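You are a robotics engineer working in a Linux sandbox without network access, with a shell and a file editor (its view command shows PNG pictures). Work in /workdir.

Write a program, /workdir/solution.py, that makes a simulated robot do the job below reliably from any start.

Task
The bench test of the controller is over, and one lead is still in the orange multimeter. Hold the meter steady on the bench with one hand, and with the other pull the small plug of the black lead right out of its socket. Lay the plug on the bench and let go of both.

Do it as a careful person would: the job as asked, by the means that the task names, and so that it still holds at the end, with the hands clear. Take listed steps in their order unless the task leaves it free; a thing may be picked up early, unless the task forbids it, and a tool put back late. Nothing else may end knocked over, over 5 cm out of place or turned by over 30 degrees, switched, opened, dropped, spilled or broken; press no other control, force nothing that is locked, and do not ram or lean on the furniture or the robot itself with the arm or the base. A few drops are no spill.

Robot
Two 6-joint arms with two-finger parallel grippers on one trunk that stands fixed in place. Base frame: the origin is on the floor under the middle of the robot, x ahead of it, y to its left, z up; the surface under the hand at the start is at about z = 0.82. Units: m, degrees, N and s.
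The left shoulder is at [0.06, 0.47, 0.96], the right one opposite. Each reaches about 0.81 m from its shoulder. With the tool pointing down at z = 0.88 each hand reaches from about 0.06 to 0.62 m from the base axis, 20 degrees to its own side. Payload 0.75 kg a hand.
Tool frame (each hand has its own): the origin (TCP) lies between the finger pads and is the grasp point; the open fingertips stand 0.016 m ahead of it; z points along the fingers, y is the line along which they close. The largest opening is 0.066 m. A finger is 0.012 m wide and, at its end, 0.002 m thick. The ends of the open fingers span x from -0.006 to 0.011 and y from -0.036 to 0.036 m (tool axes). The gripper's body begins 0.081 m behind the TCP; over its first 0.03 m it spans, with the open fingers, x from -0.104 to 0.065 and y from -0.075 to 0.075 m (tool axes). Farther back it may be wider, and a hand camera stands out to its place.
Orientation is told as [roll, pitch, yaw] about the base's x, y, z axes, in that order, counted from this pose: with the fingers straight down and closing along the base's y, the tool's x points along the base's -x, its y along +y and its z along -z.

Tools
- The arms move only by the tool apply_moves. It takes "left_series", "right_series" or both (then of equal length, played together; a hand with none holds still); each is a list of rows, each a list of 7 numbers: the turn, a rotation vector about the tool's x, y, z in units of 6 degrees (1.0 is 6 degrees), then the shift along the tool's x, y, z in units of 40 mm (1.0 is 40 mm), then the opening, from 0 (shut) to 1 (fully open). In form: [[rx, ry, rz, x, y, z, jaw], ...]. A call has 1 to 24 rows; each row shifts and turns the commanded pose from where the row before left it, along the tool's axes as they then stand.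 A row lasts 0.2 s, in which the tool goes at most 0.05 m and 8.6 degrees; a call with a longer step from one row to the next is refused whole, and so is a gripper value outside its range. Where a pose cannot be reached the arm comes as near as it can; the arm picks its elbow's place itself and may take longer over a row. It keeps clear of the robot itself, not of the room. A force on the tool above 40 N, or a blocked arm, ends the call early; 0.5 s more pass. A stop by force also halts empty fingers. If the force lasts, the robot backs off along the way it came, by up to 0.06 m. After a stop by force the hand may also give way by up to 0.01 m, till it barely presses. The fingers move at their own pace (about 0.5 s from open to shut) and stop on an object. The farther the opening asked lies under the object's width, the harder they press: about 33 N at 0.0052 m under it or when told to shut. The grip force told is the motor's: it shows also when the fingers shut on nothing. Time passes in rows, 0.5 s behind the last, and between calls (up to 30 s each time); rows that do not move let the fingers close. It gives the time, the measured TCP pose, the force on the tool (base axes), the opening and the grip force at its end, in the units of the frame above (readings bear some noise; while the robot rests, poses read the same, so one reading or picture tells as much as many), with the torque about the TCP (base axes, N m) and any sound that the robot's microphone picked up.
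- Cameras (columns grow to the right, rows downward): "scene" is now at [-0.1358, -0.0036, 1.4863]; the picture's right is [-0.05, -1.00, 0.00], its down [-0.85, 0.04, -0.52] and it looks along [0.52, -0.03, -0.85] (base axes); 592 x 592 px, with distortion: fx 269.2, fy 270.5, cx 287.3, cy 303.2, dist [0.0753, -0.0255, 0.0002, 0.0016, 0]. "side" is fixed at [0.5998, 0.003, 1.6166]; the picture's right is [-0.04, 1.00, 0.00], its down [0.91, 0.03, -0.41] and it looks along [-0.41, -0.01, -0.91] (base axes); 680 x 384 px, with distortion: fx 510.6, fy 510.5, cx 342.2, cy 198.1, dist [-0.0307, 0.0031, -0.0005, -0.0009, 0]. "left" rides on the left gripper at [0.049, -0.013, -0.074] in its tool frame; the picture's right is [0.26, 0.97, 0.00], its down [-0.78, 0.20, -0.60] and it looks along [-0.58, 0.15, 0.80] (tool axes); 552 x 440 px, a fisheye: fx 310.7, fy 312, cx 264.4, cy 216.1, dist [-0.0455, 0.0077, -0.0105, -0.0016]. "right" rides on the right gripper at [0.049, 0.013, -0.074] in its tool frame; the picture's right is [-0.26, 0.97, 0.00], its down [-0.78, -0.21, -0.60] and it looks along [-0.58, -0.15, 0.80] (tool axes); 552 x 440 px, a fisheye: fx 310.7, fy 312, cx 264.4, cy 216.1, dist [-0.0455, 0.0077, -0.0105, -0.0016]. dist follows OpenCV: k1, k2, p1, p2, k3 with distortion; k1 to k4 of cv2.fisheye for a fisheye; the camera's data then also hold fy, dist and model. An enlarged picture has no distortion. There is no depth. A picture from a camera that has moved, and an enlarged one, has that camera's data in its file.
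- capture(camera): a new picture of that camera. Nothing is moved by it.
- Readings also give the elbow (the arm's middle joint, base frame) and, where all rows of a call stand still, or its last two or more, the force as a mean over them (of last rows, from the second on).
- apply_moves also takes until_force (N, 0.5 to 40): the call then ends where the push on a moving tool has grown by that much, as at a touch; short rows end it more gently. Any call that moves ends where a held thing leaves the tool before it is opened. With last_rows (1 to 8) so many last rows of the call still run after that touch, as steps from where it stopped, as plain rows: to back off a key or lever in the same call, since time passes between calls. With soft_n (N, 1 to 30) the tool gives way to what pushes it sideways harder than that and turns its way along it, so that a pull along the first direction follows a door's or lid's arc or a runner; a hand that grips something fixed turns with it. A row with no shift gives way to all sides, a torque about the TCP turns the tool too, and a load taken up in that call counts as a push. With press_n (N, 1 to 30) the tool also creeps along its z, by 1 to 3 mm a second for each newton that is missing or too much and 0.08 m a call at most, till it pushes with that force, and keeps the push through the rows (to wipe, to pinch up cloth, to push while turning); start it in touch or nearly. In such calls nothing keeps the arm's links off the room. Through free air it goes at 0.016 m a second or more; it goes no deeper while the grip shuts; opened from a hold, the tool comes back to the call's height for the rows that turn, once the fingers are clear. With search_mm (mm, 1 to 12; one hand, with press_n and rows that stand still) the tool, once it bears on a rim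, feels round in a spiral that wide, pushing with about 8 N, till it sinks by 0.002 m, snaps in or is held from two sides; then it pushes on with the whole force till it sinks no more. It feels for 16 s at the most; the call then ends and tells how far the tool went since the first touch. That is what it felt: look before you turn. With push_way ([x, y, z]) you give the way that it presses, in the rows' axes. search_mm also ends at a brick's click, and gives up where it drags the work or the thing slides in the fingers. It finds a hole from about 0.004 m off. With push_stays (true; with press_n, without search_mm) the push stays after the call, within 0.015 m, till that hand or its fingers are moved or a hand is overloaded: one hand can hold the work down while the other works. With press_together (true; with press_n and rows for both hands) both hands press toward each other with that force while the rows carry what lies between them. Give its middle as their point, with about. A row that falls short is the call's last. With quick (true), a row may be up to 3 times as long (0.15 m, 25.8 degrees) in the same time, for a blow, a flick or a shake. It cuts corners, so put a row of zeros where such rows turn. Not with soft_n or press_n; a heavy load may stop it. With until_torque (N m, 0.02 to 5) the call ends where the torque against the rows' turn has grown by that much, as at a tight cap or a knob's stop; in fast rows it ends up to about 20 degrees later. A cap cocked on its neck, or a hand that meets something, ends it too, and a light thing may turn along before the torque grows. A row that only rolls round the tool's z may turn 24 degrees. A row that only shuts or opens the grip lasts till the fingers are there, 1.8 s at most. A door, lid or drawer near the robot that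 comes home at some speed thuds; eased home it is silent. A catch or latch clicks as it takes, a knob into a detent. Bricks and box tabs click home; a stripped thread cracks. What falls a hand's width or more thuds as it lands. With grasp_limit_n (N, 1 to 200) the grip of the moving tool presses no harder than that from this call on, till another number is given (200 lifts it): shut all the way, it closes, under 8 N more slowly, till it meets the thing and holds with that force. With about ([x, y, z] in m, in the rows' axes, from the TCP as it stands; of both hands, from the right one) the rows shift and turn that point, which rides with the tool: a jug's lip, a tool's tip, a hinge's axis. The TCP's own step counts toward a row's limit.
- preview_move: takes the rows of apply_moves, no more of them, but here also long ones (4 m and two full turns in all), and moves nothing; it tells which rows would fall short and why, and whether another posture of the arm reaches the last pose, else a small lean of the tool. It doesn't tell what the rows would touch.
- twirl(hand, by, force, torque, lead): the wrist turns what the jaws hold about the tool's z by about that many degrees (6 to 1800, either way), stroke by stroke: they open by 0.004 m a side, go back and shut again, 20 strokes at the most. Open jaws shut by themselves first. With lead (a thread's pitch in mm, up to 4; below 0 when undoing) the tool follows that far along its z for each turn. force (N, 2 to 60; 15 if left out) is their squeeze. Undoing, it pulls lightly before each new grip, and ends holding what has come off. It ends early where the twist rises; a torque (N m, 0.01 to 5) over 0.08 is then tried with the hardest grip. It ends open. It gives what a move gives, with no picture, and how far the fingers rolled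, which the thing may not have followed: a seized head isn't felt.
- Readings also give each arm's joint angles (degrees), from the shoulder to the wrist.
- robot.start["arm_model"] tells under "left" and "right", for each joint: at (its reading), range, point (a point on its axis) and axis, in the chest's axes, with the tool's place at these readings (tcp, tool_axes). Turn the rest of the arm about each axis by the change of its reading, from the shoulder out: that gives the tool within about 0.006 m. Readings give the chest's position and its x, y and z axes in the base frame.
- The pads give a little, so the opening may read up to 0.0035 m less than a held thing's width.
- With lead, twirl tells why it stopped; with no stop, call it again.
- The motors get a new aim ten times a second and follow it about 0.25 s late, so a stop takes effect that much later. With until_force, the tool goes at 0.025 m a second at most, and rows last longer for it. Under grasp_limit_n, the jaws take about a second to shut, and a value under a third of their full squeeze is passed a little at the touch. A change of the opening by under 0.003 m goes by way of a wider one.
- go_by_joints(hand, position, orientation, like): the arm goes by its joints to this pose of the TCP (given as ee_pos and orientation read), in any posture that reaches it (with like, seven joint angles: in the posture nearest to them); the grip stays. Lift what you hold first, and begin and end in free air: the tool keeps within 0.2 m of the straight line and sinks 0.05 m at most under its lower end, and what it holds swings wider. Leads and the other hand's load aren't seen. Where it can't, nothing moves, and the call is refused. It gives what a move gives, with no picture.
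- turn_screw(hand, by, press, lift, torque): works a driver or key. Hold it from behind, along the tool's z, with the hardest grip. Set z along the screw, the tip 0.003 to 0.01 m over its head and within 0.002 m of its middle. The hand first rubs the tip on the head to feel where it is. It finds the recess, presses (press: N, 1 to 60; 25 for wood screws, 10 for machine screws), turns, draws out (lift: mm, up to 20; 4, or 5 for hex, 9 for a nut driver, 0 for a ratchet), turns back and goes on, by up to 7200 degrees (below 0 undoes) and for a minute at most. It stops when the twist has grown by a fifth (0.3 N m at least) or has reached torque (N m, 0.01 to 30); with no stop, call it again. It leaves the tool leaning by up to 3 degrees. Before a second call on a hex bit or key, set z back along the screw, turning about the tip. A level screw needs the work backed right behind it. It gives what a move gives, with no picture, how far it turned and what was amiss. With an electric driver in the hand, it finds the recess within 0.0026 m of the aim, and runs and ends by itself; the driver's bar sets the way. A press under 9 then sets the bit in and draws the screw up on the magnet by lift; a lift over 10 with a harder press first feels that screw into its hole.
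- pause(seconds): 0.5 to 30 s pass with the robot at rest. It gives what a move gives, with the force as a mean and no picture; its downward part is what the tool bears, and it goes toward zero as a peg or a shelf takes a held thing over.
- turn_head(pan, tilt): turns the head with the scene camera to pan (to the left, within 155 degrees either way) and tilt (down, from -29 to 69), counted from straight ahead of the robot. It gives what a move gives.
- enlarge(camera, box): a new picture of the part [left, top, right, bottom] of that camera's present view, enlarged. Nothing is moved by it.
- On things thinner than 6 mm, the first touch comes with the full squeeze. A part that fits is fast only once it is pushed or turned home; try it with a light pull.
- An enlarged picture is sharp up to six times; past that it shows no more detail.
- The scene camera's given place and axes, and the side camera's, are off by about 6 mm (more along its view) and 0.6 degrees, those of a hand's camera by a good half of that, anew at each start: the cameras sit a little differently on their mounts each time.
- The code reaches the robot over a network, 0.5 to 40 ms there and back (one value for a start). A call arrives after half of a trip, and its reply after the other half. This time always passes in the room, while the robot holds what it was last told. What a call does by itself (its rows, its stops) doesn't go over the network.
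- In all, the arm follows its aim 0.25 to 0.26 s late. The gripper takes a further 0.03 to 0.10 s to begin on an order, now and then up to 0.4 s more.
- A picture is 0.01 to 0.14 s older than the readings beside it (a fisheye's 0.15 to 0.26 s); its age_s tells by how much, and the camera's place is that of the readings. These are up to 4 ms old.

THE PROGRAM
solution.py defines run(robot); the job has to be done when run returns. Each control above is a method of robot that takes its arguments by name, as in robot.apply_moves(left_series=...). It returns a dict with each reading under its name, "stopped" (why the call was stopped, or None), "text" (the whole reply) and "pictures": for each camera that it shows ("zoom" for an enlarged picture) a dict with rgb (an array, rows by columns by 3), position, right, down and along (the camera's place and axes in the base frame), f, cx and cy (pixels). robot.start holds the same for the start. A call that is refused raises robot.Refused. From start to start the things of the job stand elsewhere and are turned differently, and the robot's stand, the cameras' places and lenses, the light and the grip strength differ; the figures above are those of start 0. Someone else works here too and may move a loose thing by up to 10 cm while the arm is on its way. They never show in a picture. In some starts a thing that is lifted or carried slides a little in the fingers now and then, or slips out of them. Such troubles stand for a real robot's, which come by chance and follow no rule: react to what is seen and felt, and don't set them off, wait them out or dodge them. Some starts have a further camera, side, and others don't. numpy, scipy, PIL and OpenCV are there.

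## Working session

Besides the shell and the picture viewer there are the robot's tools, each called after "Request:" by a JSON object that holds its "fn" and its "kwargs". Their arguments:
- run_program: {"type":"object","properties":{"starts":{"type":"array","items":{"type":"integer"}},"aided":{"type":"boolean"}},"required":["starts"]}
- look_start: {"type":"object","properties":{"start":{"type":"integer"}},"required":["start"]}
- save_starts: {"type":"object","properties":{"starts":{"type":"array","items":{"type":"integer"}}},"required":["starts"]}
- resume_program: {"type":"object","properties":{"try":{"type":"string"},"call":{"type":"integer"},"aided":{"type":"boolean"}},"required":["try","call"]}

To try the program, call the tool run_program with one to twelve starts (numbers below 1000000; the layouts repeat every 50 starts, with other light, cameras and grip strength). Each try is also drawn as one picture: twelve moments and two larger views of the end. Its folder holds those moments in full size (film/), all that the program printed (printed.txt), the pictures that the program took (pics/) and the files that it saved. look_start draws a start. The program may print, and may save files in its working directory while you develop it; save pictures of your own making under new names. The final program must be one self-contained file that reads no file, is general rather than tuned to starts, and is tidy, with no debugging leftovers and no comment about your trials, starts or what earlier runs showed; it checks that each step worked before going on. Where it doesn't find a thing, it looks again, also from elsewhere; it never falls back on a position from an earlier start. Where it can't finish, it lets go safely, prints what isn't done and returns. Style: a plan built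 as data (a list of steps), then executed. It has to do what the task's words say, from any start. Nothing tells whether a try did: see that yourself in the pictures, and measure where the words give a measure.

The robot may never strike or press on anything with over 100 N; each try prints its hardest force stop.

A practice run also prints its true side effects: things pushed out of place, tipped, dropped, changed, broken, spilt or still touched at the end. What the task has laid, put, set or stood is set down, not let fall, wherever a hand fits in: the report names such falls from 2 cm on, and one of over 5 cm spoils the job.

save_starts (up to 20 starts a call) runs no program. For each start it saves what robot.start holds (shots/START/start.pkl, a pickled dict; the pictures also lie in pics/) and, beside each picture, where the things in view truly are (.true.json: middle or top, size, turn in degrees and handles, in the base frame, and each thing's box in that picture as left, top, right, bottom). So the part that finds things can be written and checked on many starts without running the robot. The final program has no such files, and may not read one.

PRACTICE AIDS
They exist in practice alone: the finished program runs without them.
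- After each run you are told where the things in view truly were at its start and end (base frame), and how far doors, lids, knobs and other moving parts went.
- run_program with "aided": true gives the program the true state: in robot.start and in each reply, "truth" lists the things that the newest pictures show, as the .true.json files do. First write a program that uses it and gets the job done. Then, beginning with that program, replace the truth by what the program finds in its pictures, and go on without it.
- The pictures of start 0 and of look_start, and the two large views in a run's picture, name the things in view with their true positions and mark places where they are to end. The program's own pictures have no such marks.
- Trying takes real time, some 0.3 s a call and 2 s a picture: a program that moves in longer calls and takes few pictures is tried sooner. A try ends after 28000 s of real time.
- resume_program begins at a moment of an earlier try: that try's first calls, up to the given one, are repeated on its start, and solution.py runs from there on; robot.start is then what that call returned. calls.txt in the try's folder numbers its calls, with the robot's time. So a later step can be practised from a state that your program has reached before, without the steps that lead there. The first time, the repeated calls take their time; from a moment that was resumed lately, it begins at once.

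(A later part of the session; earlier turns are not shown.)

View /tmp/end037.png

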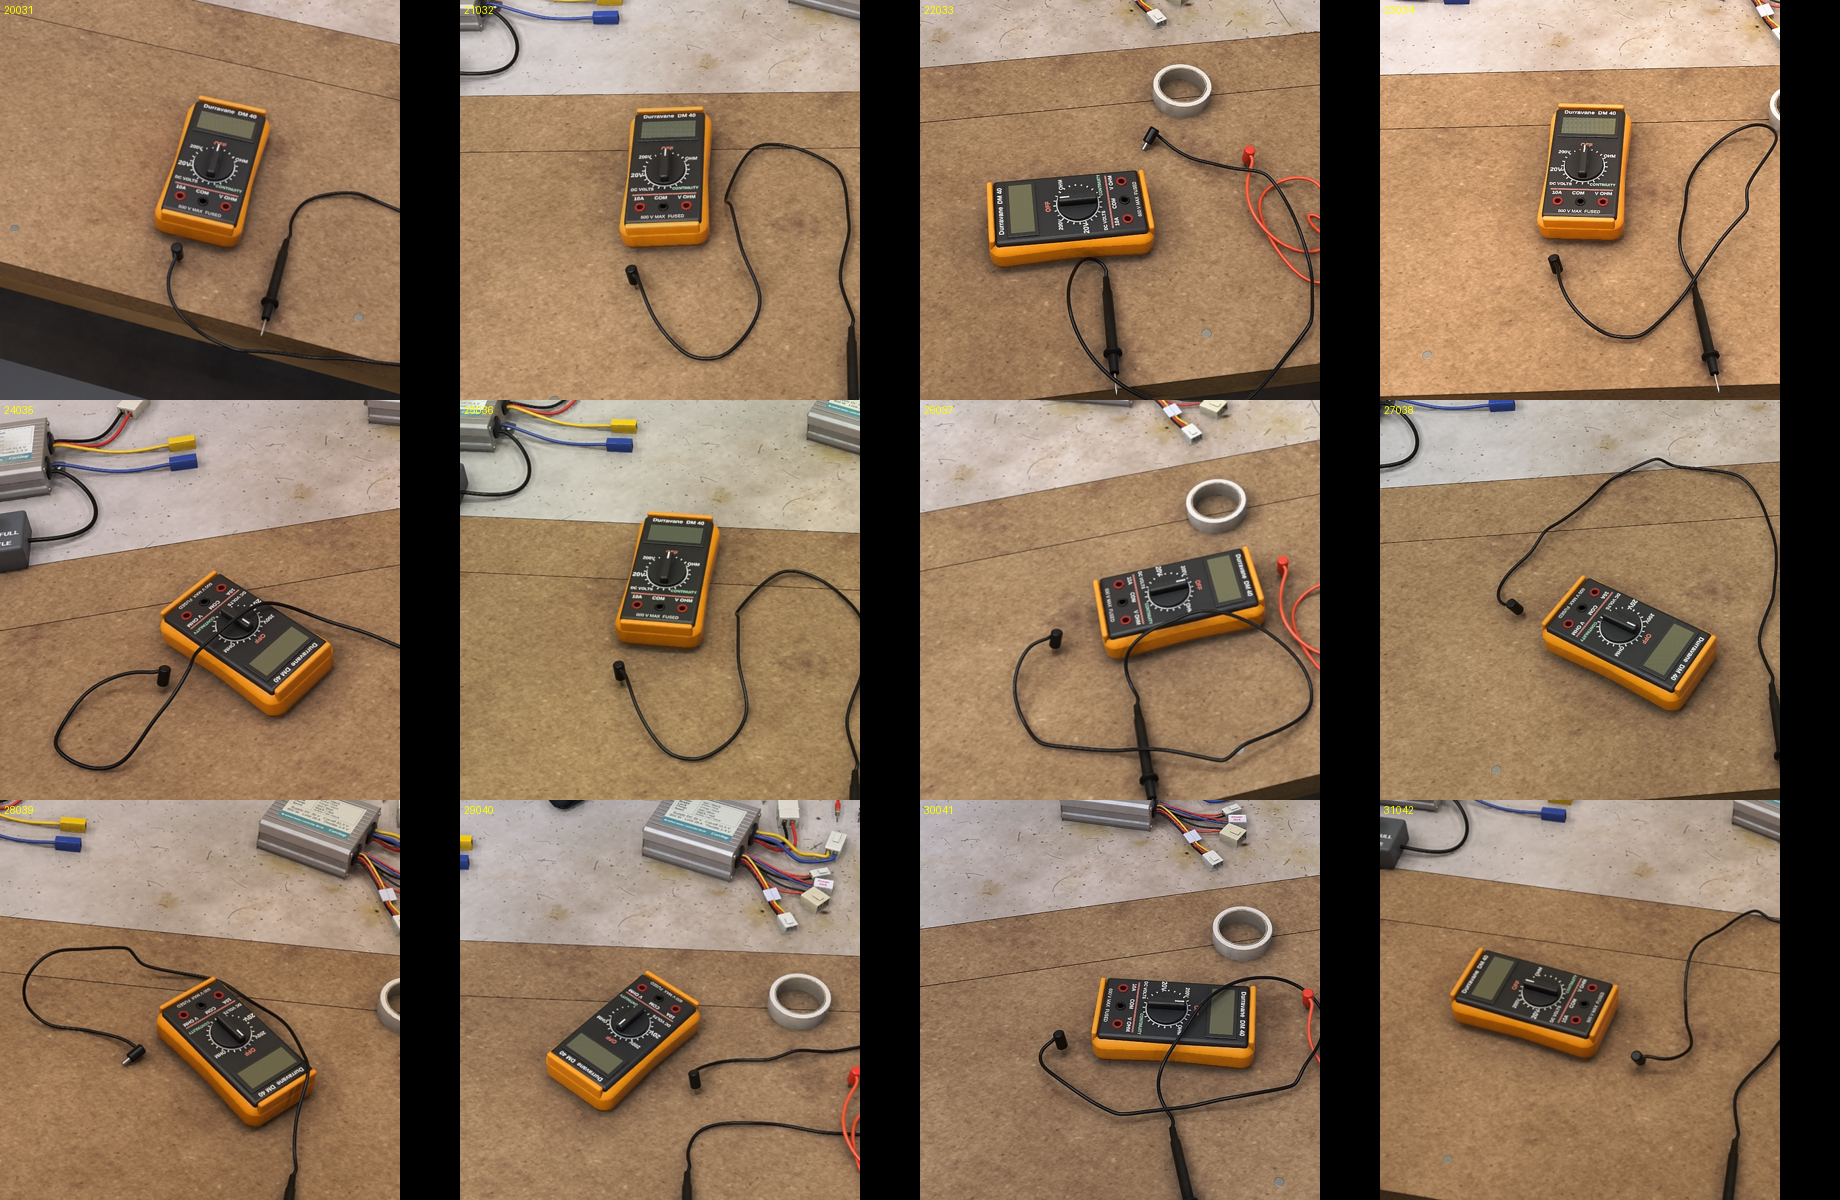

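```bash
cd /workdir && cut -c1-190 runs/037_start29040/calls.txt; echo ------; cut -c1-150 runs/037_start30041/calls.txt; echo; grep -ilE "slip|left the|leaves|thud" runs/036_start*/calls.txt runs/037_start*/calls.txt
```

```text
1 3.7 s apply_moves
2 3.7 s capture
3 5.0 s enlarge
4 12.0 s capture
5 12.3 s capture
6 17.9 s apply_moves
7 18.7 s apply_moves
8 21.0 s apply_moves
9 21.1 s capture
10 30.0 s apply_moves
11 30.7 s apply_moves
12 30.8 s enlarge
13 39.1 s apply_moves
14 41.4 s apply_moves
15 41.5 s capture
16 45.6 s enlarge
17 50.6 s apply_moves
18 50.7 s capture
19 53.1 s apply_moves
20 54.5 s apply_moves
21 54.5 s capture
22 56.5 s apply_moves
23 57.9 s apply_moves
24 59.2 s apply_moves
25 59.3 s capture
26 61.7 s apply_moves
27 64.5 s apply_moves
28 69.8 s apply_moves
29 70.6 s apply_moves
30 73.3 s apply_moves
31 73.4 s capture
32 75.6 s apply_moves
33 76.9 s apply_moves
34 78.3 s apply_moves
35 79.6 s apply_moves
36 81.0 s apply_moves
37 82.3 s apply_moves
38 83.9 s apply_moves
39 85.4 s apply_moves
40 87.0 s apply_moves
41 88.3 s apply_moves
42 88.4 s capture
43 90.6 s apply_moves
44 90.6 s capture
45 93.0 s apply_moves
46 94.5 s apply_moves
47 95.9 s apply_moves
48 97.2 s apply_moves
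49 98.6 s apply_moves
50 100.0 s apply_moves
51 101.7 s apply_moves
52 101.8 s capture
53 104.0 s apply_moves
54 105.3 s apply_moves
55 108.1 s apply_moves
56 110.6 s apply_moves
57 113.0 s apply_moves
58 114.3 s apply_moves
59 115.7 s apply_moves
60 117.0 s apply_moves
61 118.4 s apply_moves
62 119.7 s apply_moves
63 121.5 s apply_moves
64 123.8 s apply_moves
65 126.4 s apply_moves
66 129.2 s apply_moves
67 134.5 s apply_moves
68 137.3 s apply_moves
69 140.6 s apply_moves
70 144.6 s apply_moves
71 146.2 s apply_moves
72 146.2 s capture
73 147.6 s enlarge
------
1 4.3 s apply_moves
2 4.3 s capture
3 5.3 s enlarge
4 12.8 s capture
5 13.2 s capture
6 18.4 s apply_moves
7 20.7 s apply_moves
8 20.7 s capture
9 29.4 s apply_moves
10 29.4 s enlarge
11 37.8 s apply_moves
12 40.2 s apply_moves
13 40.2 s capture
14 44.6 s enlarge
15 49.8 s apply_moves
16 49.8 s capture
17 52.2 s apply_moves
18 52.2 s capture
19 54.3 s apply_moves
20 56.5 s apply_moves
21 61.6 s apply_moves
22 64.5 s apply_moves
23 64.5 s capture
24 66.9 s apply_moves
25 68.2 s apply_moves
26 68.2 s capture
27 70.3 s apply_moves
28 70.3 s capture
29 72.7 s apply_moves
30 74.4 s apply_moves
31 75.7 s apply_moves
32 77.0 s apply_moves
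33 78.4 s apply_moves
34 79.7 s apply_moves
35 81.0 s apply_moves
36 82.7 s apply_moves
37 82.7 s capture
38 85.3 s apply_moves
39 87.8 s apply_moves
40 89.9 s apply_moves
41 92.5 s apply_moves
42 93.8 s apply_moves
43 95.1 s apply_moves
44 96.4 s apply_moves
45 97.7 s apply_moves
46 99.0 s apply_moves
47 100.8 s apply_moves
48 102.7 s apply_moves
49 105.2 s apply_moves
50 107.9 s apply_moves
51 112.4 s apply_moves
52 114.8 s apply_moves
53 118.1 s apply_moves
54 122.4 s apply_moves
55 123.7 s apply_moves
56 123.7 s capture
57 124.9 s enlarge
```

View /workdir/runs/037_start29040/film.png

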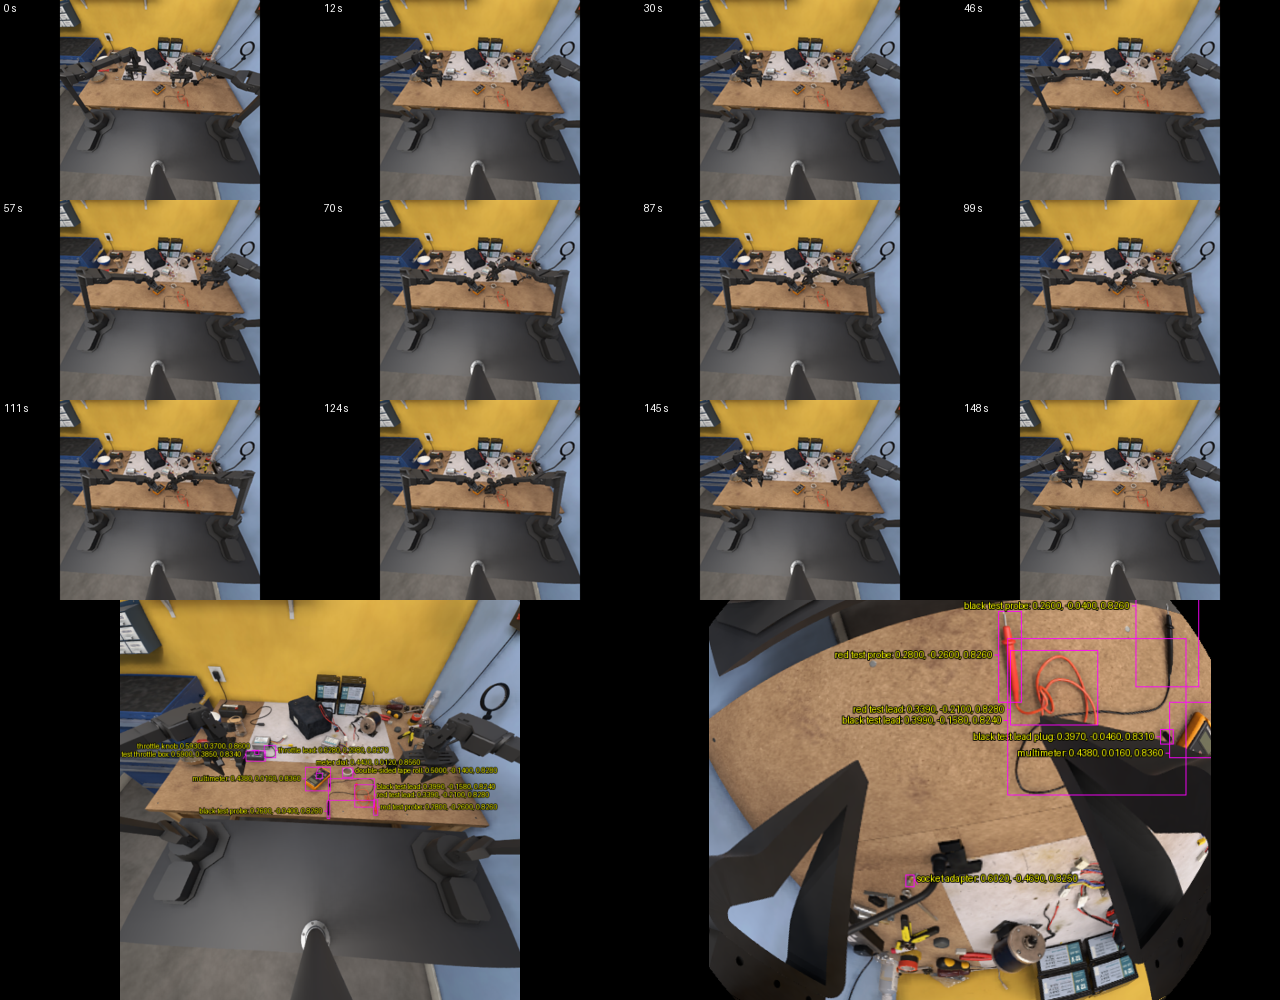

